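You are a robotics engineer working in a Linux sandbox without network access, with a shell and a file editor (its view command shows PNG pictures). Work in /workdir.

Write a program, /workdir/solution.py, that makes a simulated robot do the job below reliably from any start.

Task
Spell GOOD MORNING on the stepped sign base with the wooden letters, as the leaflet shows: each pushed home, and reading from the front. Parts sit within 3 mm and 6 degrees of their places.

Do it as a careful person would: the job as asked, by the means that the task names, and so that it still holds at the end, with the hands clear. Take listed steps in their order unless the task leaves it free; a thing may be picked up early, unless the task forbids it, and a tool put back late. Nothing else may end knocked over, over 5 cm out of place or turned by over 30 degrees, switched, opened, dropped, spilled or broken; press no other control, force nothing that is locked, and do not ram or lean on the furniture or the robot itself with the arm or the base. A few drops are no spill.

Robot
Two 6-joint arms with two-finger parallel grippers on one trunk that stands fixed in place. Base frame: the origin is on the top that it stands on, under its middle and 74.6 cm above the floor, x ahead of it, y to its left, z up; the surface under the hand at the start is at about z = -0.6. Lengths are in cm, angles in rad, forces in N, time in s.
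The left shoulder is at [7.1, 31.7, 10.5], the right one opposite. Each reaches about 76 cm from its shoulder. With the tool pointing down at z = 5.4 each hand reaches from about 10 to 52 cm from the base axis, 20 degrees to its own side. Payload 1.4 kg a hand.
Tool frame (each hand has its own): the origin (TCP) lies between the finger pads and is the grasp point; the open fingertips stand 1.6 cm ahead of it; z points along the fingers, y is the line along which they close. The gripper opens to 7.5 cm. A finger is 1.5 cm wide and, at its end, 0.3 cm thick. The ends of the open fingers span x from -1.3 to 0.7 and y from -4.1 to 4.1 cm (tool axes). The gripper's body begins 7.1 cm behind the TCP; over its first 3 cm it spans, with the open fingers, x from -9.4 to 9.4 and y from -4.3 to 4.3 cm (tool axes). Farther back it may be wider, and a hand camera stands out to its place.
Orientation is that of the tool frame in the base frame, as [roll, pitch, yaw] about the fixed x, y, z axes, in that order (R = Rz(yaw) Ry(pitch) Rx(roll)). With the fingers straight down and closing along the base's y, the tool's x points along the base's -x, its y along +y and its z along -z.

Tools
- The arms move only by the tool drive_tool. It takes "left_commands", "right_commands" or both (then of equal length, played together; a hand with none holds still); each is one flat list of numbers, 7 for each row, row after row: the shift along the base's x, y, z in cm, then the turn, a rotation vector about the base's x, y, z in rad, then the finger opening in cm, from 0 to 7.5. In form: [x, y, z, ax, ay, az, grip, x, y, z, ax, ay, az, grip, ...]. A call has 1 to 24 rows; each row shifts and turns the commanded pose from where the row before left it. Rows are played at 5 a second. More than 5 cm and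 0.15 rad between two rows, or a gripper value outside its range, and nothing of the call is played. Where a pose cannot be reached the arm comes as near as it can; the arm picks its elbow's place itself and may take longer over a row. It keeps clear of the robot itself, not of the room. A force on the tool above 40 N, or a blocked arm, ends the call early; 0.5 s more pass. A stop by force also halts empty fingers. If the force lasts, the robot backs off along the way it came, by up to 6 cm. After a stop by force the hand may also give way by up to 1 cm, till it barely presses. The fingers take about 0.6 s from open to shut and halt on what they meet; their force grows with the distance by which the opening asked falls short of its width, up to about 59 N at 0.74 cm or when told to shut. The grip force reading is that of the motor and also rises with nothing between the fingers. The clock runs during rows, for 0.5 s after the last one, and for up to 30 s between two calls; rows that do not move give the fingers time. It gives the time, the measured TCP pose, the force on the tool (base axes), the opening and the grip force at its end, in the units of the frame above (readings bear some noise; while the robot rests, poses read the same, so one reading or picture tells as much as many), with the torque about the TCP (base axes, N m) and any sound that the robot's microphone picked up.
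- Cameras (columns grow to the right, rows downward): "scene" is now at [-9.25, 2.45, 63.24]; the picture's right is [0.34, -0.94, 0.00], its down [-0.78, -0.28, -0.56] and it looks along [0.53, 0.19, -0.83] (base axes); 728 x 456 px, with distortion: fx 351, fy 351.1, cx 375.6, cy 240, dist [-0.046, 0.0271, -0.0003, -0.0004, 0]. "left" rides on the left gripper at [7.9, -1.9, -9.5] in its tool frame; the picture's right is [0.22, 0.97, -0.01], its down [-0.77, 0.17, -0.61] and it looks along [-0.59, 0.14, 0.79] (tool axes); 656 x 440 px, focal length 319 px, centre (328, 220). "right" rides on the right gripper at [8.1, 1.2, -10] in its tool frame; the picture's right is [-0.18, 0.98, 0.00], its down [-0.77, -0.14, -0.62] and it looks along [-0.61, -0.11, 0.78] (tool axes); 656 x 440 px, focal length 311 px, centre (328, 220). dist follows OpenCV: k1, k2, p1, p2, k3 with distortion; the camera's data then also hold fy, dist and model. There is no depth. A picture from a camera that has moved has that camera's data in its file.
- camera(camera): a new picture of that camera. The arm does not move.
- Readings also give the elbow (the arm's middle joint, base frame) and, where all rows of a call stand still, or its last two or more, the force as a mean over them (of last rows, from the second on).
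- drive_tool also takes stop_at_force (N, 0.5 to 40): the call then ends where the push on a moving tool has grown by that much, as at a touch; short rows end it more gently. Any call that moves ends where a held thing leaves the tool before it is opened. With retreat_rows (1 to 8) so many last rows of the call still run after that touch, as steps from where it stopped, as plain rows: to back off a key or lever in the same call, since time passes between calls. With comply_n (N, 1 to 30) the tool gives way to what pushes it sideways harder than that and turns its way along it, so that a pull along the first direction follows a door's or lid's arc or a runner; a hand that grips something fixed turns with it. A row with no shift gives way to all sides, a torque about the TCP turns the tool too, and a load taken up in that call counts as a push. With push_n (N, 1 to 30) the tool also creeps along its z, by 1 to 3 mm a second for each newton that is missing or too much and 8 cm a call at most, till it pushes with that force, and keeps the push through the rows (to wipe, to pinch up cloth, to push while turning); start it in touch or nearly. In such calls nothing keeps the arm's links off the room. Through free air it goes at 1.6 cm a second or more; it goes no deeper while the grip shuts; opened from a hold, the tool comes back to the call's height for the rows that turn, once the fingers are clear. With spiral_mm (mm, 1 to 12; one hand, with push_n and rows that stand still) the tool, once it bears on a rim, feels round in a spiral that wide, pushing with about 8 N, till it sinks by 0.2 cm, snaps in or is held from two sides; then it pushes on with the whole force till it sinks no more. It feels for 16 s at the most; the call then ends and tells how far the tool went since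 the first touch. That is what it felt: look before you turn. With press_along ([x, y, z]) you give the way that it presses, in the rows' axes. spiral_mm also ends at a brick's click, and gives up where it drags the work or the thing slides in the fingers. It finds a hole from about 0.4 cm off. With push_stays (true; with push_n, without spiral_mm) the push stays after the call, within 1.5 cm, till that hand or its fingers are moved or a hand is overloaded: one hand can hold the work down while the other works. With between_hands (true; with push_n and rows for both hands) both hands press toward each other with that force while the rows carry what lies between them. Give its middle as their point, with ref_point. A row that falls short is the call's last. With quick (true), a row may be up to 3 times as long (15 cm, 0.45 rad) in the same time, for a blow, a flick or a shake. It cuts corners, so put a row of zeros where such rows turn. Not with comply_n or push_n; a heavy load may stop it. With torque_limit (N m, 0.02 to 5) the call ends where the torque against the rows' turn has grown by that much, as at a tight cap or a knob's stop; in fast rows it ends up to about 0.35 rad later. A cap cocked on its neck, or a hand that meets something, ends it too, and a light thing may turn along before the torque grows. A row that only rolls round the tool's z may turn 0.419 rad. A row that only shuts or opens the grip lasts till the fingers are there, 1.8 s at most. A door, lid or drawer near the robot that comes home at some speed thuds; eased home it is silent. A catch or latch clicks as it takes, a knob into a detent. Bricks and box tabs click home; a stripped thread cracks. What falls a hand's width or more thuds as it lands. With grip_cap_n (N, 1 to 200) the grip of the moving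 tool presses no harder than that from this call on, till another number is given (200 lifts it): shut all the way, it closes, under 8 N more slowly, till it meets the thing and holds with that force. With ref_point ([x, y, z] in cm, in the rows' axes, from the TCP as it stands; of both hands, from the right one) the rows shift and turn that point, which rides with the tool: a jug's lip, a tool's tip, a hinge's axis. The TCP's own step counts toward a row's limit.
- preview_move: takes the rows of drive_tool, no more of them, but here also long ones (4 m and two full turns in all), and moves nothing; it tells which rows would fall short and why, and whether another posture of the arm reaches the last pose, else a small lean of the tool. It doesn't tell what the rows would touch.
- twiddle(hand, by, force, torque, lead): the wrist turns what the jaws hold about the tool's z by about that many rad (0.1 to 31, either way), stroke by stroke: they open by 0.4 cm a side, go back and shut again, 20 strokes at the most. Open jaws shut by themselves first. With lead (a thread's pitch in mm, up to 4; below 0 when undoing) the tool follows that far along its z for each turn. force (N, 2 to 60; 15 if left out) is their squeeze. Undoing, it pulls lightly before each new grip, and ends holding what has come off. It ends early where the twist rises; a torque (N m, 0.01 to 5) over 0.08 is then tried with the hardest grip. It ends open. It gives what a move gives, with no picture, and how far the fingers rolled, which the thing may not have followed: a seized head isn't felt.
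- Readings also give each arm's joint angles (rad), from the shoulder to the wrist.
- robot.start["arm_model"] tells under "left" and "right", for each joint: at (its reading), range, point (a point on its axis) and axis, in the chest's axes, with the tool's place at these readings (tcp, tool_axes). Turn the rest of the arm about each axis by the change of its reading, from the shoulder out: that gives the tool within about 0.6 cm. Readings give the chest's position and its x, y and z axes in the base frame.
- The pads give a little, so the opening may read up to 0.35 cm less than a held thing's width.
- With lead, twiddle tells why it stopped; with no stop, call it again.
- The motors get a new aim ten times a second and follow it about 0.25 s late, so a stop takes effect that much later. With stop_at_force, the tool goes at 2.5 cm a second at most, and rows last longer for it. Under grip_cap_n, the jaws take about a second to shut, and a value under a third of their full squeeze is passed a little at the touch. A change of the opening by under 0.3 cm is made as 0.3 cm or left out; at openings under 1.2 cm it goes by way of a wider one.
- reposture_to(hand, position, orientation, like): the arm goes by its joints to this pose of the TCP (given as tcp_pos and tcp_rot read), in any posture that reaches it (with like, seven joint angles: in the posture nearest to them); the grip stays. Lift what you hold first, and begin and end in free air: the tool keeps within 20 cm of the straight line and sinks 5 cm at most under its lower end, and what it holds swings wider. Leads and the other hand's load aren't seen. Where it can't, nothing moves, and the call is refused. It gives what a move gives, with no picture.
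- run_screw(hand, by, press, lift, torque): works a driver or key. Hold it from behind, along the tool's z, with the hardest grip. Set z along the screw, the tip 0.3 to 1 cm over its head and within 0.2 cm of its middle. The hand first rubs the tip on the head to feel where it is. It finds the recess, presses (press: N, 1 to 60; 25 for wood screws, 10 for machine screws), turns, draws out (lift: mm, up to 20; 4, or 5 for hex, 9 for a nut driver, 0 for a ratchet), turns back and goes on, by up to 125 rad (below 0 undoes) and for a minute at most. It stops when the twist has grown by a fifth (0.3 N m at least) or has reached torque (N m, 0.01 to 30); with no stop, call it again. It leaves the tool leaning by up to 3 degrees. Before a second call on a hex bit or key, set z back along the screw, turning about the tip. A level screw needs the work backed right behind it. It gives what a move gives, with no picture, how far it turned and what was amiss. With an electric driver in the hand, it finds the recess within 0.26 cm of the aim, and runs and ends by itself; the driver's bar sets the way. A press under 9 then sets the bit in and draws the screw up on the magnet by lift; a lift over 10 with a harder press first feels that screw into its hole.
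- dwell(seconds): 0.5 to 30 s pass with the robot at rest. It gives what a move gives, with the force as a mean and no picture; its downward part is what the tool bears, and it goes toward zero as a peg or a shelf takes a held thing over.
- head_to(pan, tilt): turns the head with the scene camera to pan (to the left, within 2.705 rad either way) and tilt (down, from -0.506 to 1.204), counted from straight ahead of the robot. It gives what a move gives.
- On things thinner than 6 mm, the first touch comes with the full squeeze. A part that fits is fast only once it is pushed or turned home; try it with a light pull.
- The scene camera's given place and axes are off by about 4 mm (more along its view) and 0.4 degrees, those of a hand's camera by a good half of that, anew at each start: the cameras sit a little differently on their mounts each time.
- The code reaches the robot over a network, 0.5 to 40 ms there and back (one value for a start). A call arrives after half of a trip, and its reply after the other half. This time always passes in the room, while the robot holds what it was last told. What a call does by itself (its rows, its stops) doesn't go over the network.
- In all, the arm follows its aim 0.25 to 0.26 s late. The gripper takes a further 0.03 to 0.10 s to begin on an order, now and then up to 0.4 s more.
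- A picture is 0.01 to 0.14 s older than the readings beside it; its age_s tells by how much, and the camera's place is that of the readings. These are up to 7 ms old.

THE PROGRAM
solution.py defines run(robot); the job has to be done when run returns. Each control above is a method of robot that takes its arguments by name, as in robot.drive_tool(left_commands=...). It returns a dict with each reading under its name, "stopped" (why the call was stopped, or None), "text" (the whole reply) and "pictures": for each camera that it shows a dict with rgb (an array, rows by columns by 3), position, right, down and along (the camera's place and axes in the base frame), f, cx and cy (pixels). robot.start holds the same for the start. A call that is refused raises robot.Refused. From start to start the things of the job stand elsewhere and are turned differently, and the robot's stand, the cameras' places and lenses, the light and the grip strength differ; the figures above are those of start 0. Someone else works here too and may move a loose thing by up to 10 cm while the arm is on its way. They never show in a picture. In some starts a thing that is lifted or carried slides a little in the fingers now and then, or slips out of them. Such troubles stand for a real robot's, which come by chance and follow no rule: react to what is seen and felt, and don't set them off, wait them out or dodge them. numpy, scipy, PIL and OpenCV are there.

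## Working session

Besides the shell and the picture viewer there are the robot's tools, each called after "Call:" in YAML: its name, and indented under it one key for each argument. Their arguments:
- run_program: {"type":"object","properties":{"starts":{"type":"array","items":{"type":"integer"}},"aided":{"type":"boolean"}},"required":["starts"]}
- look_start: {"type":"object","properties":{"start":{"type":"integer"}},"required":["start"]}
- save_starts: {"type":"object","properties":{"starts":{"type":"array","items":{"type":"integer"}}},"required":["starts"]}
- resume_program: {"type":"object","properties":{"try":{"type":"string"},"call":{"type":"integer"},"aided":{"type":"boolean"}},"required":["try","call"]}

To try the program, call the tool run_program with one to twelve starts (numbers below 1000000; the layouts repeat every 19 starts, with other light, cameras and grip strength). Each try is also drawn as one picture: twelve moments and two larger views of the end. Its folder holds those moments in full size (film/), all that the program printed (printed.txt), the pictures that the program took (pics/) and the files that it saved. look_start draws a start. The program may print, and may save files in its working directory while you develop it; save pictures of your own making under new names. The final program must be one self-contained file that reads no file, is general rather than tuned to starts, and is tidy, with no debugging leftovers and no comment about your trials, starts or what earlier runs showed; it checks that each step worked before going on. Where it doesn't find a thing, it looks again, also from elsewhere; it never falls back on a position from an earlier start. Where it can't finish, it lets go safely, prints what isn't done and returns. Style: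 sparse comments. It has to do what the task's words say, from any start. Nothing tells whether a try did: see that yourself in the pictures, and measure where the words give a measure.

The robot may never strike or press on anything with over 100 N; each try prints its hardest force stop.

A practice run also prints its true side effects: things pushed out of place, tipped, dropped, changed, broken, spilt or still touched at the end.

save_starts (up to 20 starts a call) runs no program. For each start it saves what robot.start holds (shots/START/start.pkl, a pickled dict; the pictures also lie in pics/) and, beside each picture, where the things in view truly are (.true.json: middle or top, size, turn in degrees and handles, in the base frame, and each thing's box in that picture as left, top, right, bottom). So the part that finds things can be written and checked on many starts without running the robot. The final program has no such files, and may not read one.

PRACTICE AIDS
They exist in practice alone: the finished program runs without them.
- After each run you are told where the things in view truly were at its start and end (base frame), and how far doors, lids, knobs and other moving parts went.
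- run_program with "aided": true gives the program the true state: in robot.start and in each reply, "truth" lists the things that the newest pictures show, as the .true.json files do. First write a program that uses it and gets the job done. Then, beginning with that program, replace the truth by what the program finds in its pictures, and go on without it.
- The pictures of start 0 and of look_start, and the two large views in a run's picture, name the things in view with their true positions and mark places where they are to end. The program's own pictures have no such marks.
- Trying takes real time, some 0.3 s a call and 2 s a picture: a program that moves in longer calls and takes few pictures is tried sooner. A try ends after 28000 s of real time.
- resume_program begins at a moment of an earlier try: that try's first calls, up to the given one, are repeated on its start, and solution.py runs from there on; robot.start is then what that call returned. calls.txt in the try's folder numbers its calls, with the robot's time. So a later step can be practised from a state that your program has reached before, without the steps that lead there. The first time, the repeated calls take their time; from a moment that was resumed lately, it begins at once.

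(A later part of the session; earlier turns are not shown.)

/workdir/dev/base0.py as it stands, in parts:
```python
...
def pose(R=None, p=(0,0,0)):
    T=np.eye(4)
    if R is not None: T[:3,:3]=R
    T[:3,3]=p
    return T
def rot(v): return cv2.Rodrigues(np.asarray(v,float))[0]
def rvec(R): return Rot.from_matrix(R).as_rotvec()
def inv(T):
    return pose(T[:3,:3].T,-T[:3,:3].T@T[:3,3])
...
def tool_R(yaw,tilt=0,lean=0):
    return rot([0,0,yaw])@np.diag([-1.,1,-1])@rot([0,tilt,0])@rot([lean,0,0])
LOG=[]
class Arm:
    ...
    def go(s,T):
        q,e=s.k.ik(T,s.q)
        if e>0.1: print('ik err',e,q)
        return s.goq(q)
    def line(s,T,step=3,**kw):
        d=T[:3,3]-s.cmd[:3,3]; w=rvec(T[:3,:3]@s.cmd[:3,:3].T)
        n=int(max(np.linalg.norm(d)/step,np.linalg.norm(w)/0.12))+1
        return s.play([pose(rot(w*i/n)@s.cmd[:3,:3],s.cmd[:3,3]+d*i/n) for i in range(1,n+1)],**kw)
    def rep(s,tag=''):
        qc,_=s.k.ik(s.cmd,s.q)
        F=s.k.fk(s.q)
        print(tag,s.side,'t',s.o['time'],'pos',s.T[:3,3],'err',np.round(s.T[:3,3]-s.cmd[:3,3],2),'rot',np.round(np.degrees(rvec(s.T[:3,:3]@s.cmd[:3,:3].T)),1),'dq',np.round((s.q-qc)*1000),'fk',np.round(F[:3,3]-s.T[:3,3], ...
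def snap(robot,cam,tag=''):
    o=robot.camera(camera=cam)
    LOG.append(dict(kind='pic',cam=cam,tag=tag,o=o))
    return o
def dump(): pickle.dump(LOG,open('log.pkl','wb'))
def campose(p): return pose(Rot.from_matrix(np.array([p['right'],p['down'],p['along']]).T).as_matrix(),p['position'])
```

View /workdir/tmp/a.png

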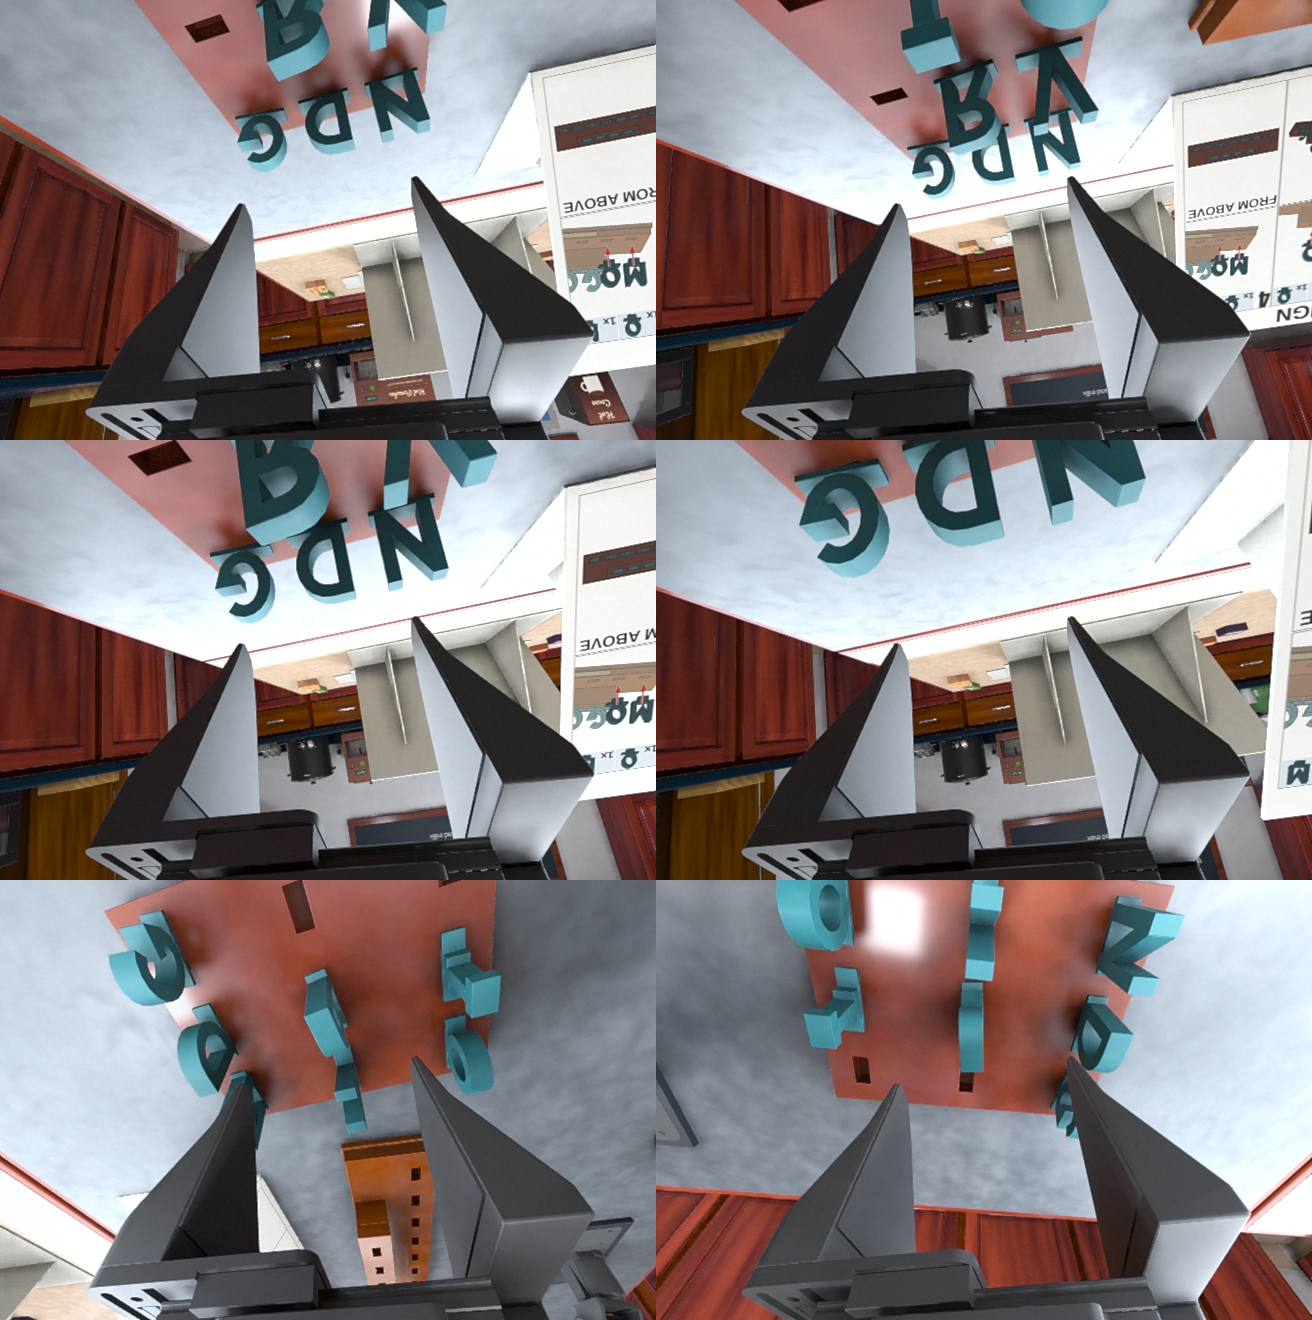

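```bash
cd /workdir/dev; cat > ld.py <<'EOF'
import pickle
def load(path):
    L=pickle.load(open(path,'rb'));P=[];last=None
    for l in L:
        if l['kind'] in('move','start'): last=l['o']
        if l['kind']=='pic':
            p=dict(l['o']['pictures'][l['cam']]);p['cam']=l['cam'];p['tag']=l['tag'];p['read']=last;p['truth']=l['o'].get('truth');P.append(p)
    return P
EOF
python3 -c "
from base0 import *
from ld import *
P=load('../runs/002_start0/log.pkl')
out=[]
for i in (13,14,16):
    p=P[i];o=p['read'];C=inv(campose(p))
    T=pose(Rot.from_euler('xyz',o['left_tcp_rot']).as_matrix(),o['left_tcp_pos'])
    k=3
    im=cv2.resize(p['rgb'][:,:,::-1],None,fx=k,fy=k,interpolation=cv2.INTER_CUBIC)
    im=(255*(im/255.)**0.6).astype(np.uint8)
    def pr(x):
        c=(C@T@np.r_[x,1]);return tuple((k*np.array([p['f']*c[0]/c[2]+p['cx'],p['f']*c[1]/c[2]+p['cy']])).astype(int))
    q=[(-9.4,-4.3,-7.1),(9.4,-4.3,-7.1),(9.4,4.3,-7.1),(-9.4,4.3,-7.1)]
    for a in range(4): cv2.line(im,pr(q[a]),pr(q[(a+1)%4]),(0,0,255),1)
    for y in (-3.75,3.75): cv2.line(im,pr((0,y,0)),pr((0,y,1.6)),(0,255,0),1)
    out.append(im[90*k:300*k,290*k:450*k+60][::-1,::-1])
cv2.imwrite('../tmp/a.png',np.hstack(out))
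print([t for t in P[8]['truth'] if 'wood' not in t['name']])
"
```

```text
[{'name': 'stepped sign base', 'centre': [34.2, 13.0, 2.8], 'size': [37.9, 9.7, 6.8], 'yaw': -93.0, 'tilt': 0, 'foot_top_z': [-0.6, 6.2]}, {'name': 'letter block', 'centre': [23.0, 44.8, 0.3], 'size': [17.1, 21.4, 1.9], 'yaw': -88.0, 'tilt': 0, 'foot_top_z': [-0.6, 1.3]}]
```

View /workdir/tmp/a.png

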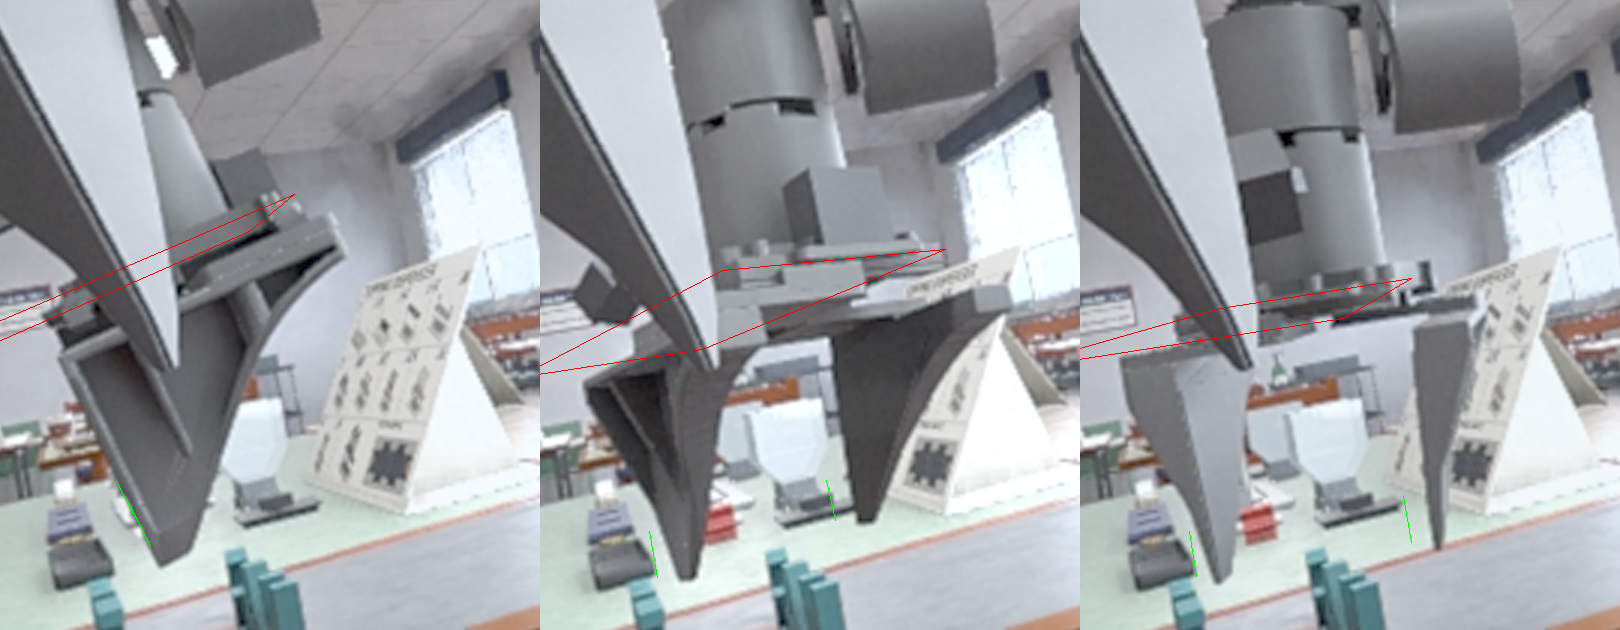

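```bash
cd /workdir/dev; python3 -c "
from base0 import *
from ld import *
st=pickle.load(open('../shots/0/start.pkl','rb'));p=st['pictures']['scene'];C=campose(p)
K=np.array([[p['f'],0,p['cx']],[0,p['fy'],p['cy']],[0,0,1]])
S=inv(pose(rot([0,0,np.radians(-93)]),(34.2,13,-0.6)));s=.972
def bp(u,v,z):
    n=cv2.undistortPoints(np.array([[[290+u/4.5,20+v/4.5]]]),K,p['dist'])[0,0]
    M=S@C;d=M[:3,:3]@np.r_[n,1];return ((M[:3,3]+d*(z*s-M[2,3])/d[2])/s).round(2)
for z,pts in [(2.5,[(186,876),(279,907),(375,940),(471,974),(574,1008),(676,1045),(783,1082)]),(7,[(368,790),(466,821),(568,854),(672,888)]),(7,[(318,743),(757,884),(738,939),(286,795)]),(2.5,[(290,850),(724,990)]),(2.5,[(190,762),(891,993),(846,1147),(107,884)]),(0,[(840,1169),(107,913)])]:
    print([list(map(float,bp(u,v,z))) for u,v in pts])
P=load('../runs/002_start0/log.pkl')
def cr(i,x0,y0,x1,y1,k): return cv2.resize((255*(P[i]['rgb'][y0:y1,x0:x1,::-1]/255.)**.7).astype(np.uint8),None,fx=k,fy=k,interpolation=cv2.INTER_CUBIC)
a=np.hstack([cr(12,230,90,430,260,4),cr(7,315,0,515,170,4)])
b=np.hstack([cr(11,200,0,400,170,4),cr(10,190,0,390,170,4)])
cv2.imwrite('../tmp/a.png',np.vstack([a,b]))
"
```

```text
[[-15.5, -2.29, 2.5], [-10.31, -2.24, 2.5], [-5.09, -2.24, 2.5], [0.01, -2.29, 2.5], [5.28, -2.21, 2.5], [10.41, -2.31, 2.5], [15.62, -2.31, 2.5]]
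[[-7.67, 2.99, 7.0], [-2.52, 3.02, 7.0], [2.69, 3.02, 7.0], [7.87, 3.0, 7.0]]
[[-11.21, 4.88, 7.0], [11.5, 4.8, 7.0], [11.55, 1.35, 7.0], [-11.24, 1.13, 7.0]]
[[-11.35, 1.3, 2.5], [11.63, 1.61, 2.5]]
[[-18.84, 4.71, 2.5], [19.17, 4.61, 2.5], [19.17, -4.54, 2.5], [-18.96, -4.31, 2.5]]
[[19.43, -4.23, 0.0], [-19.31, -4.42, 0.0]]
```

View /workdir/tmp/a.png

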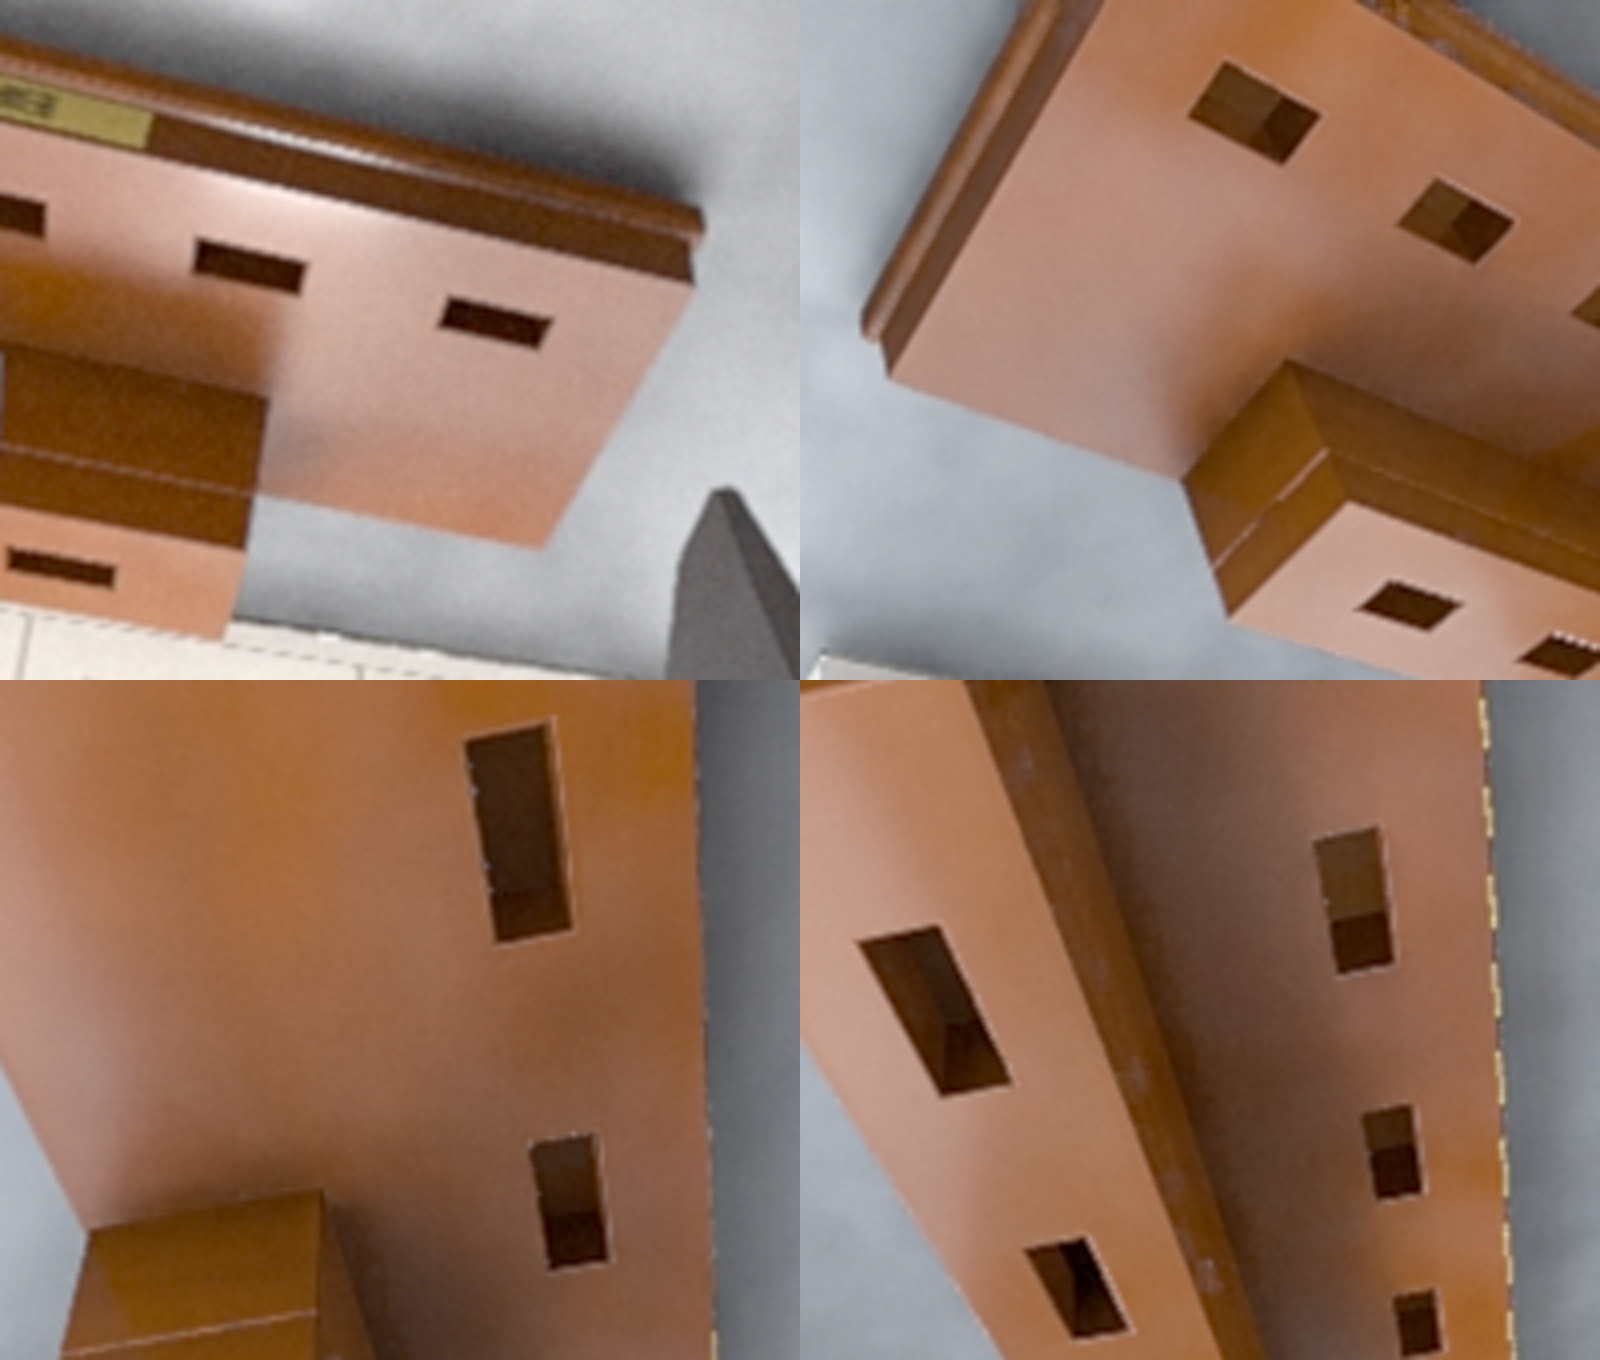

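Call:
save_starts:
  starts: [19,20,21,22,23,24,25,26,27,28,29,30,31,32,33,34,35,36,37,38]

```text
shots/19: start.pkl, pics/000_scene.true.json, pics/000_right.true.json, pics/000_left.true.json
shots/20: start.pkl, pics/000_scene.true.json, pics/000_right.true.json, pics/000_left.true.json
shots/21: start.pkl, pics/000_scene.true.json, pics/000_right.true.json, pics/000_left.true.json
shots/22: start.pkl, pics/000_scene.true.json, pics/000_right.true.json, pics/000_left.true.json
shots/23: start.pkl, pics/000_scene.true.json, pics/000_right.true.json, pics/000_left.true.json
shots/24: start.pkl, pics/000_scene.true.json, pics/000_right.true.json, pics/000_left.true.json
shots/25: start.pkl, pics/000_scene.true.json, pics/000_right.true.json, pics/000_left.true.json
shots/26: start.pkl, pics/000_scene.true.json, pics/000_right.true.json, pics/000_left.true.json
shots/27: start.pkl, pics/000_scene.true.json, pics/000_right.true.json, pics/000_left.true.json
shots/28: start.pkl, pics/000_scene.true.json, pics/000_right.true.json, pics/000_left.true.json
shots/29: start.pkl, pics/000_scene.true.json, pics/000_right.true.json, pics/000_left.true.json
shots/30: start.pkl, pics/000_scene.true.json, pics/000_right.true.json, pics/000_left.true.json
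shots/31: start.pkl, pics/000_scene.true.json, pics/000_right.true.json, pics/000_left.true.json
shots/32: start.pkl, pics/000_scene.true.json, pics/000_right.true.json, pics/000_left.true.json
shots/33: start.pkl, pics/000_scene.true.json, pics/000_right.true.json, pics/000_left.true.json
shots/34: start.pkl, pics/000_scene.true.json, pics/000_right.true.json, pics/000_left.true.json
shots/35: start.pkl, pics/000_scene.true.json, pics/000_right.true.json, pics/000_left.true.json
shots/36: start.pkl, pics/000_scene.true.json, pics/000_right.true.json, pics/000_left.true.json
shots/37: start.pkl, pics/000_scene.true.json, pics/000_right.true.json, pics/000_left.true.json
shots/38: start.pkl, pics/000_scene.true.json, pics/000_right.true.json, pics/000_left.true.json
```

```bash
cd /workdir/dev; cat >> ld.py <<'EOF'
import json
def shot(s): return pickle.load(open(f'/workdir/shots/{s}/start.pkl','rb'))
def truth(s):
    T={}
    for c in ['scene','left','right']:
        for t in json.load(open(f'/workdir/shots/{s}/pics/000_{c}.true.json'))['things']:
            T[(t['name'],tuple(t.get('centre',t.get('top'))))]=t
    return list(T.values())
EOF
python3 -c "
from base0 import *
from ld import *
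A=[]
for s in range(39):
    T=truth(s)
    B=sorted([t for t in T if t['name']=='letter block'],key=lambda t:-t['centre'][1])
    line=''
    for b in B:
        sc=b['size'][1]/22
        M=inv(pose(rot([0,0,np.radians(b['yaw'])]),b['centre']))
        g=[['. ']*3 for _ in range(3)]
        for t in T:
            if t['name'].startswith('wooden'):
                x=(M@np.r_[t['centre'],1])[:3]/sc
                if abs(x[0])<9 and abs(x[1])<11:
                    dy=(t['yaw']-b['yaw']+90)%360-90
                    i,j=int(round(x[0]/5.8)),int(round(x[1]/8.5))
                    g[1-j][i+1]=t['name'][7].upper()+(' ' if abs(dy)<90 else '-')
                    A.append([i,j,*x,(dy+90)%180-90,t['tilt']])
        line+=str(b['centre'][:2])+' %d %.3f '%(b['yaw'],sc)+'|'.join(''.join(r) for r in g)+'   '
    if s%19<3: print(s,line,[(t['name'][:4],t['centre'][:2],t['yaw']) for t in T if t['name'][:4] in('step','leaf')])
A=np.array(A)
for i in(-1,0,1): print(A[A[:,0]==i,2].mean().round(3),A[A[:,0]==i,2].std().round(3),A[A[:,1]==i,3].mean().round(3),A[A[:,1]==i,3].std().round(3))
print(A[:,4].mean(),A[:,5].std(),abs(A[:,5]).max(),A[:,6].max())
print([ (s,t['centre'],t['yaw']) for s in range(19,39) for t in truth(s) if t['name'][:4] in ('leaf','step')])
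print([round(max(t['size'][1]/22 for t in truth(s) if t['name']=='letter block'),3) for s in range(39)])
print([min(t['foot_top_z'][0] for t in truth(s) if t['name']=='letter block') for s in range(39)])
print(set(t['name'] for s in range(39) for t in truth(s)))
"
```

```text
0 [23.0, 44.8] -88 0.973 G A N-|M-E . |O . O    [35.6, -22.2] -87 0.973 N D G |V R-. |O-I .     []
1 [29.6, 50.8] -99 0.950 O A D-|N-E . |O . N    [36.5, -20.1] -74 0.950 G-R-I-|V G-. |O-M-.     []
2 [26.5, 51.5] -106 0.941 . . O |M E . |O-. N    [39.3, -15.1] -64 0.941 G N O |V I-. |D-R .     [('step', [35.8, 18.5], -108.0), ('leaf', [63.2, 6.9], -87.0)]
19 [23.0, 44.8] -88 0.973 G A N-|M-E . |O . O    [35.6, -22.2] -87 0.973 N D G |V R-. |O-I .     []
20 [29.6, 50.8] -99 0.950 O A D-|N-E . |O . N    [36.5, -20.1] -74 0.950 G-R-I-|V G-. |O-M-.     []
21 [26.5, 51.5] -106 0.941 . A O |M E . |O-. N    [39.3, -15.1] -64 0.941 G N O |V I-. |D-R .     [('step', [35.8, 18.5], -108.0)]
38 [23.0, 44.8] -88 0.973 G A N-|M-E . |O . O    [35.6, -22.2] -87 0.973 N D G |V R-. |O-I .     []
-5.791 0.058 -8.505 0.051
0.004 0.052 -0.008 0.045
5.803 0.065 8.495 0.053
2.9810488898800767 2.8651626704240853 9.0 0.0
[(21, [35.8, 18.5, 3.0], -108.0), (27, [31.7, 3.9, 2.4], -90.0), (28, [34.2, -23.6, 3.4], -89.0), (28, [55.3, -31.2, 13.2], -102.0), (29, [35.7, 25.4, 2.8], -85.0), (29, [58.5, 23.5, 12.6], -86.0), (30, [38.3, 4.7, 3.1], -110.0), (30, [64.6, 11.6, 13.1], -87.0), (34, [35.7, 22.2, 3.1], -108.0), (34, [58.9, 17.4, 12.9], -93.0), (37, [36.9, 16.2, 2.6], -99.0), (37, [61.9, 15.0, 12.6], -91.0)]
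[0.973, 0.95, 0.941, 0.959, 0.973, 0.986, 0.959, 0.977, 0.936, 0.973, 0.991, 0.932, 0.977, 0.982, 0.973, 0.986, 0.991, 0.977, 0.927, 0.973, 0.95, 0.941, 0.959, 0.973, 0.986, 0.959, 0.977, 0.936, 0.973, 0.991, 0.932, 0.977, 0.982, 0.973, 0.986, 0.991, 0.977, 0.927, 0.973]
[-0.6, -0.4, -0.3, -0.8, -0.8, -0.9, -0.3, -0.8, -0.8, -0.1, -0.7, -0.1, -1.0, -0.5, -0.1, -0.4, -0.1, -1.0, -0.7, -0.6, -0.4, -0.3, -0.8, -0.8, -0.9, -0.3, -0.8, -0.8, -0.1, -0.7, -0.1, -1.0, -0.5, -0.1, -0.4, -0.1, -1.0, -0.7, -0.6]
{'wooden a letter', 'leaflet', 'wooden e letter', 'wooden v letter', 'stepped sign base', 'wooden g letter', 'wooden n letter', 'wooden m letter', 'wooden i letter', 'letter block', 'wooden o letter', 'wooden d letter', 'wooden r letter'}
```

```bash
cd /workdir/dev
cat > v0.py <<'EOF'
from base0 import *
from ld import *
from scipy.optimize import least_squares
class View:
    def __init__(s,p):
        s.p=p;s.f=p['f'];s.c=np.array([p['cx']-.5,p['cy']-.5]);s.T=campose(p);s.rgb=p['rgb']
        im=cv2.GaussianBlur(np.sqrt(p['rgb'].astype(np.float32)+10)*16,(0,0),0.8)
        s.gx=cv2.Sobel(im,-1,1,0)/8;s.gy=cv2.Sobel(im,-1,0,1)/8
    def pr(s,X): return s.f*X[...,:2]/np.maximum(X[...,2:],.5)+s.c
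    def search(s,uv,n,r):
        o=np.arange(-r,r+.01,.5);P=(uv[:,None]+o[None,:,None]*n[:,None]).astype(np.float32)
        gx=cv2.remap(s.gx,P,None,cv2.INTER_CUBIC);gy=cv2.remap(s.gy,P,None,cv2.INTER_CUBIC)
        d=np.linalg.norm(gx*n[:,0,None,None]+gy*n[:,1,None,None],axis=2);t=np.linalg.norm(gx*n[:,1,None,None]-gy*n[:,0,None,None],axis=2)
        m=d[:,1:-1];pk=(m>=d[:,:-2])&(m>d[:,2:])&(m>2*t[:,1:-1])&(m>2.5)
        sc=pk*m*np.exp(-(o[1:-1]/r)**2);i=sc.argmax(1)+1;k=np.arange(len(uv))
        a,b,c=d[k,i-1],d[k,i],d[k,i+1]
        return o[i]+.25*(a-c)/np.minimum(a-2*b+c,-1e-6),sc.max(1)>0
def tf(T,X): return X@T[:3,:3].T+T[:3,3]
def rect(x0,x1,y0,y1,z,n,m):
    c=np.array([(x0,y0,z),(x1,y0,z),(x1,y1,z),(x0,y1,z)],float);X=[];D=[]
    for i in range(4):
        k=(n,m)[i%2];d=c[(i+1)%4]-c[i]
        for t in (np.arange(k)+1)/(k+1): X.append(c[i]+t*d);D.append(d/np.linalg.norm(d))
    return np.hstack([X,D])
def sign(g):
    w,d,yl,yu,zl,sx,sy0,sy1,bx,by0,by1=g
    return np.vstack([rect(x-w,x+w,yl-d,yl+d,zl,6,3) for x in np.arange(-3,4)*5.2]+[rect(x-w,x+w,yu-d,yu+d,7,6,3) for x in (np.arange(4)-1.5)*5.2]+[rect(-sx,sx,sy0,sy1,7,40,8),rect(-bx,bx,by0,by1,zl,60,16)])
def block(g):
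    w,d,bx,by=g
    return np.vstack([rect(5.8-w,5.8+w,y-d,y+d,2,6,4) for y in (0,-8.5)]+[rect(-bx,bx,-by,by,2,40,40)])
def bundle(V,M,model,g,free,rs):
    g=np.array(g,float)
    for r in rs:
        obs=[];E=model(g)
        for v,T in zip(V,M):
            uv=v.pr(tf(T,E[:,:3]));t=v.pr(tf(T,E[:,:3]+.01*E[:,3:]))-uv;t/=np.linalg.norm(t,axis=1)[:,None];n=t[:,::-1]*[1,-1]
            o,ok=v.search(uv,n,r);ok&=(uv>4).all(1)&(uv<[650,435]).all(1)
            obs.append((ok,n[ok],((uv+o[:,None]*n)*n).sum(1)[ok]))
        def res(x):
            h=g.copy();h[free]+=x[6*len(V):];E=model(h)
            return np.concatenate([(v.pr(tf(pose(rot(x[6*i:6*i+3]),x[6*i+3:6*i+6])@T,E[ok,:3]))*n).sum(1)-c for i,(v,T,(ok,n,c)) in enumerate(zip(V,M,obs))]+[x*.3])
        so=least_squares(res,np.zeros(6*len(V)+len(free)),loss='cauchy',f_scale=max(r/6,.3));x=so.x
        M=[pose(rot(x[6*i:6*i+3]),x[6*i+3:6*i+6])@T for i,T in enumerate(M)];g[free]+=x[6*len(V):]
    print('med',np.median(abs(so.fun)).round(3),g.round(3))
    return M,g
def draw(v,T,E):
    im=v.rgb[:,:,::-1].copy()
    for u in v.pr(tf(T,E[:,:3])): cv2.circle(im,tuple(np.round(u).astype(int).tolist()),1,(0,255,0),-1)
    return im
if __name__=='__main__':
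    P=load('../runs/002_start0/log.pkl');s=.972
    W=pose(rot([0,0,np.radians(-93)])*s,(34.2,13,-.6))
    V=[View(P[i]) for i in (7,8,9,10,11,12)];M=[inv(v.T)@W for v in V]
    g=[1.05,.45,-2.3,3,2.5,11.4,1.2,4.8,19.1,-4.5,4.8]
    M,g=bundle(V,M,sign,g,[],[25,20,15,10,8])
    M,g=bundle(V,M,sign,g,[0,1,2,4,5,6,7,8,9,10],[8,6,4,3,2,2])
    for v,T in zip(V,M):
        C=W@np.linalg.inv(T);print((C[:3,3]-v.T[:3,3]).round(2),np.degrees(rvec(C[:3,:3]@v.T[:3,:3].T)).round(1))
    I=[draw(v,T,sign(g)) for v,T in zip(V,M)]
    W=pose(rot([0,0,np.radians(-87)])*s,(35.6,-22.2,-.6))
    V=[View(P[i]) for i in (0,1,2,3,5,6)];M=[inv(v.T)@W for v in V]
    g=[1.15,.55,8.8,11]
    M,g=bundle(V,M,block,g,[],[25,20,15,10,8])
    M,g=bundle(V,M,block,g,[0,1],[8,6,4,3,2,2])
    for v,T in zip(V,M):
        C=W@np.linalg.inv(T);print((C[:3,3]-v.T[:3,3]).round(2),np.degrees(rvec(C[:3,:3]@v.T[:3,:3].T)).round(1))
    I+=[draw(v,T,block(g)) for v,T in zip(V,M)]
    I=[i[:330,60:600] for i in I]
    cv2.imwrite('../tmp/a.png',np.vstack([np.hstack(I[i:i+3]) for i in (0,3,6,9)]))
EOF
time python3 v0.py
```

```text
med 0.398 [ 1.05  0.45 -2.3   3.    2.5  11.4   1.2   4.8  19.1  -4.5   4.8 ]
med 0.17 [ 1.119  0.471 -2.379  3.     2.591 11.495  1.18   4.758 19.183 -4.489
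  4.846]
[-0.31  0.05  0.23] [ 2.   1.1 -1.2]
[ 1.19 -0.17  1.92] [ 1.8  8.4 -0.1]
[ 0.56 -0.13  0.42] [ 0.7  1.  -1.4]
[-0.52 -0.49 -0.05] [ 0.4  1.7 -1.2]
[-0.58 -0.25 -0.12] [ 0.7  1.7 -1.3]
[0.1  0.93 0.12] [-0.1  1.7 -1.6]
med 0.375 [ 1.15  0.55  8.8  11.  ]
med 0.084 [ 1.243  0.596  8.8   11.   ]
[0.03 0.32 0.42] [ 2.  -0.4 -1.8]
[-0.39  0.19  0.42] [ 2.7  0.1 -0.5]
[-0.36 -1.18  0.42] [6.2 0.2 0.6]
[-0.47  0.26  0.43] [2.6 0.3 0.1]
[-0.79 -0.36 -0.02] [ 2.1  0.2 -2. ]
[-3.42  0.7   0.67] [ 0.6 -6.6  3.8]
real	0m16.439s
user	0m31.306s
sys	0m0.160s
```

View /workdir/tmp/a.png

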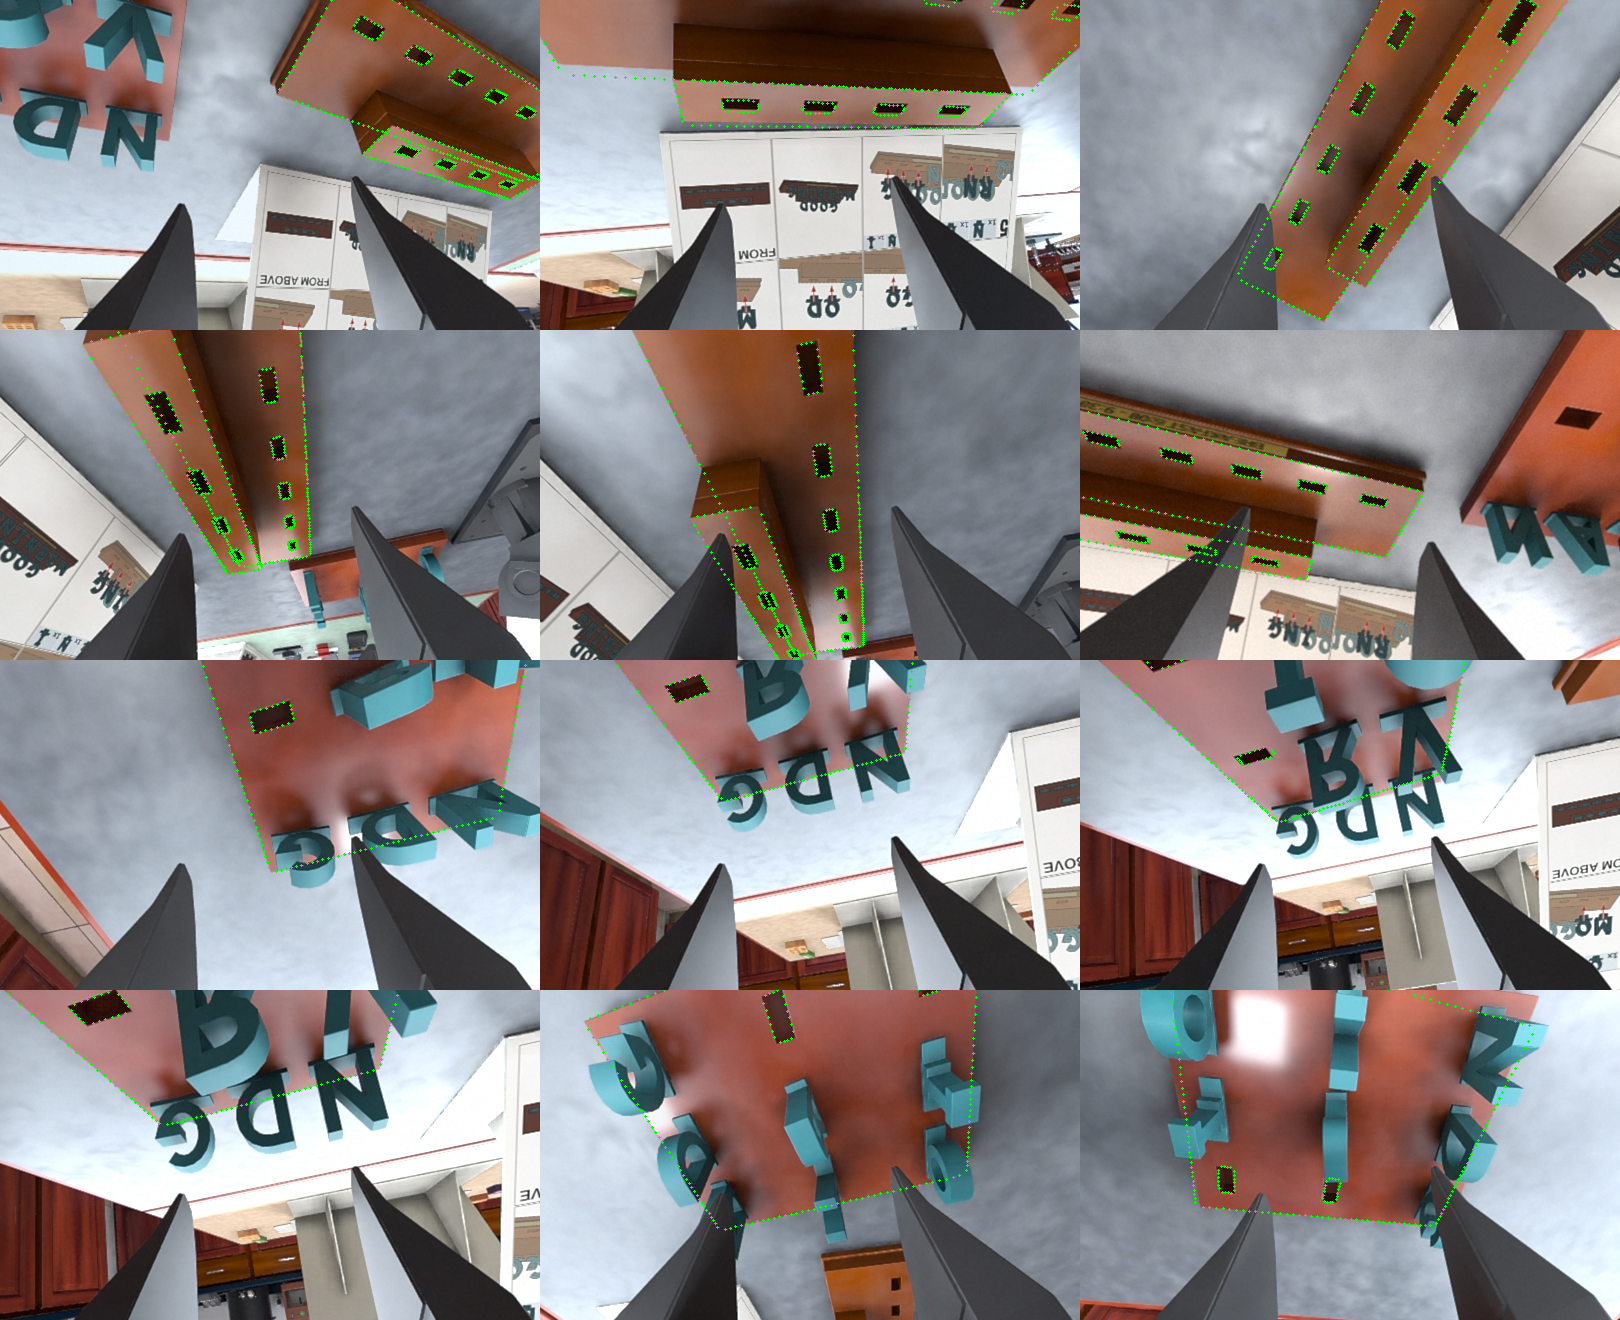

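```bash
cd /workdir/dev
cat > e2.py <<'EOF'
def run(robot):
    L=Arm(robot,'left');R=Arm(robot,'right')
    LOG.append(dict(kind='start',o=robot.start))
    for A in (L,R): A.X=inv(A.T)@campose(robot.start['pictures'][A.side])
    def look(A,tg,yaw,tilt,d,v=-0.36):
        Rm=tool_R(yaw,tilt);c=np.array([0,v,1]);c*=d/np.linalg.norm(c)
        p=np.array(tg)-Rm@(A.X[:3,:3]@c+A.X[:3,3])
        if p[2]<9.5: print('low',p); p[2]=9.5
        A.go(pose(Rm,p));A.line(A.cmd);snap(robot,A.side,A.side)
    for tg,yaw,tilt,d in [((27,-20,4),0.2,-0.55,17),((27,-20,4),0.6,-0.55,18),((35,-20,4),0.3,-0.5,17),((35,-20,4),-0.3,-0.5,18),((43,-22,4),0.3,-0.5,17),((35,-22,3),0.1,-0.3,27),((35,-22,3),0.1,-0.45,32)]:
        look(R,tg,yaw,tilt,d)
    for tg,yaw,tilt,d in [((23,48,4),0.6,-0.5,17),((23,48,4),0.1,-0.5,17),((31,45,4),0.1,-0.5,17),((31,45,4),0.5,-0.5,18),((23,45,3),0.4,-0.3,27),((23,45,3),0.,-0.35,30)]:
        look(L,tg,yaw,tilt,d)
    R.grip=4.5
    Rm=tool_R(np.radians(93),0)
    R.go(pose(Rm,(43.8,-21.9,10)));snap(robot,'right','pick')
    R.line(pose(Rm,(43.8,-21.9,5.6)),1);snap(robot,'right','pick')
    R.grip=0;o=R.line(R.cmd);print(o['right_opening'],o['right_grasp_force']);R.rep();snap(robot,'right','pick')
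    R.line(pose(Rm,(43.8,-21.9,12)),1);R.rep();snap(robot,'right','pick')
    R.go(pose(tool_R(1.2,-0.3),(38,-18,19)))
    R.go(pose(tool_R(0,-0.3),(26,0,20)));snap(robot,'right','held')
    c=R.cmd[:3,3]+3*R.cmd[:3,2]
    look(L,(23,25,3),0.,-0.35,30)
    look(L,c,-1.4,-1.1,15)
    R.go(pose(tool_R(0.7,-0.3),(26,0,20)));snap(robot,'left','held')
    R.go(pose(tool_R(1.5,-0.3),(26.5,-0.5,20)));snap(robot,'left','held')
    print(R.o['text'])
    dump()
EOF
cat base0.py e2.py > ../solution.py
```

```text
(no output)
```

Call:
run_program:
  starts: [0]
  aided: true

```text
start 0: the program ran to its end; ended at 49 s after 60 calls; force stops 0; side effects: greeting d10 is still touched; picture: runs/004_start0/film.png
truly, at the start (base frame, cm): wooden n letter middle [31.4, 39.5, 3.2], turned 92.0 degrees; wooden o letter middle [14.9, 38.8, 3.2], turned -85.0 degrees; wooden r letter middle [35.5, -22.2, 3.2], turned 99.0 degrees; wooden g letter middle [31.0, 50.7, 3.2], turned -95.0 degrees; wooden m letter middle [22.7, 50.4, 3.2], turned 92.0 degrees; wooden i letter middle [27.3, -22.6, 3.2], turned -87.0 degrees; wooden o letter middle [27.1, -17.0, 3.2], turned 93.0 degrees; wooden d letter middle [43.8, -21.9, 3.2], turned -87.0 degrees; wooden o letter middle [14.5, 50.1, 3.2], turned -89.0 degrees; wooden n letter middle [43.6, -16.2, 3.2], turned -85.0 degrees; wooden g letter middle [44.1, -27.5, 3.2], turned -94.0 degrees; letter block middle [35.6, -22.2, 0.3], turned -87.0 degrees; wooden v letter middle [35.3, -16.6, 3.2], turned -87.0 degrees; wooden e letter middle [23.0, 44.8, 3.2], turned -88.0 degrees; letter block middle [23.0, 44.8, 0.3], turned -88.0 degrees; wooden a letter middle [31.2, 45.1, 3.2], turned -88.0 degrees
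truly, at the end (base frame, cm): wooden n letter middle [31.4, 39.5, 3.2], turned 92.0 degrees; wooden o letter middle [14.9, 38.8, 3.2], turned -85.0 degrees; wooden r letter middle [35.5, -22.2, 3.2], turned 99.0 degrees; wooden g letter middle [31.0, 50.7, 3.2], turned -95.0 degrees; wooden m letter middle [22.7, 50.4, 3.2], turned 92.0 degrees; wooden i letter middle [27.3, -22.6, 3.2], turned -87.0 degrees; wooden o letter middle [27.0, -17.0, 3.2], turned 93.0 degrees; wooden d letter middle [26.4, -0.9, 17.5], turned -98.0 degrees; wooden o letter middle [14.5, 50.1, 3.2], turned -89.0 degrees; wooden n letter middle [43.6, -16.2, 3.2], turned -85.0 degrees; wooden g letter middle [44.1, -27.5, 3.2], turned -94.0 degrees; stepped sign base middle [34.2, 13.0, 2.8], turned -93.0 degrees; wooden v letter middle [35.3, -16.6, 3.2], turned -87.0 degrees; letter block middle [35.6, -22.2, 0.3], turned -87.0 degrees; leaflet middle [57.9, 17.9, 12.6], turned -91.0 degrees
ik err 1.0978248730298759 [-1.08017331 -0.38255111  1.78307688  1.53589     1.26359328 -1.0537352 ]
1.3 59.1
 right t 32.7 pos [ 43.97 -21.83   5.73] err [0.17 0.07 0.13] rot [-0.1 -0.2 -0. ] dq [  2.   3. -11.   4.   2.   2.] fk [-0.    0.01  0.04] F [1.3, 0.5, 0.1]
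 right t 34.6 pos [ 43.85 -21.92  11.8 ] err [ 0.05 -0.02 -0.2 ] rot [-0.1 -0.   0. ] dq [-0.  3.  4. -6.  2. -0.] fk [ 0.03 -0.01  0.01] F [-2.4, -1.3, -0.8]
ik err 2.009009270857311 [ 0.60758552 -0.65222102  1.90300365  1.53589     1.76788301  0.57858997]
time: 48.9
left_tcp_pos: [26.8, 3.09, 21.97]
left_tcp_rot: [-3.112, 1.084, 1.773]
left_wrist_force: [-0.6, 0.6, 1.1]
left_moment: [-0.22, -0.06, 0.05]
left_opening: 7.51
left_grasp_force: 0.1
left_joint angles: [0.656, -0.365, 0.0, 2.065, 0.494, 0.927, -0.393]
left_elbow: [0.1, 34.5, 35.2]
right_tcp_pos: [26.85, -1.31, 19.92]
right_tcp_rot: [3.14, 0.274, -1.668]
right_wrist_force: [-3.2, -7.5, -5.5]
right_moment: [0.33, 0.11, -0.16]
right_opening: 1.3
right_grasp_force: 58.7
right_joint angles: [0.937, 0.3, 0.0, 1.164, 1.442, 1.431, -0.518]
right_elbow: [11.8, -22.11, 35.7]
right joints allow a turn about the tool's z of: [2.618, -1.571]
chest position: [0.02, 0.0, 10.49]
chest axes: [[1.0, 0.0, 0.0], [0.0, 1.0, 0.0], [0.0, 0.0, 1.0]]
head pan, tilt: [0.349, 0.977]
```

```bash
cd /workdir/dev; cat >> ld.py <<'EOF'
import numpy as np, cv2
def sheet(I,n,path='/workdir/tmp/a.png'):
    I=list(I)
    while len(I)%n: I.append(I[0]*0)
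    cv2.imwrite(path,np.vstack([np.hstack(I[i:i+n]) for i in range(0,len(I),n)]))
EOF
python3 -c "
from ld import *
P=load('../runs/004_start0/log.pkl');print(len(P))
sheet([P[i]['rgb'][:300,130:530,::-1] for i in range(21) if i!=3],4)
"
```

```text
22
```

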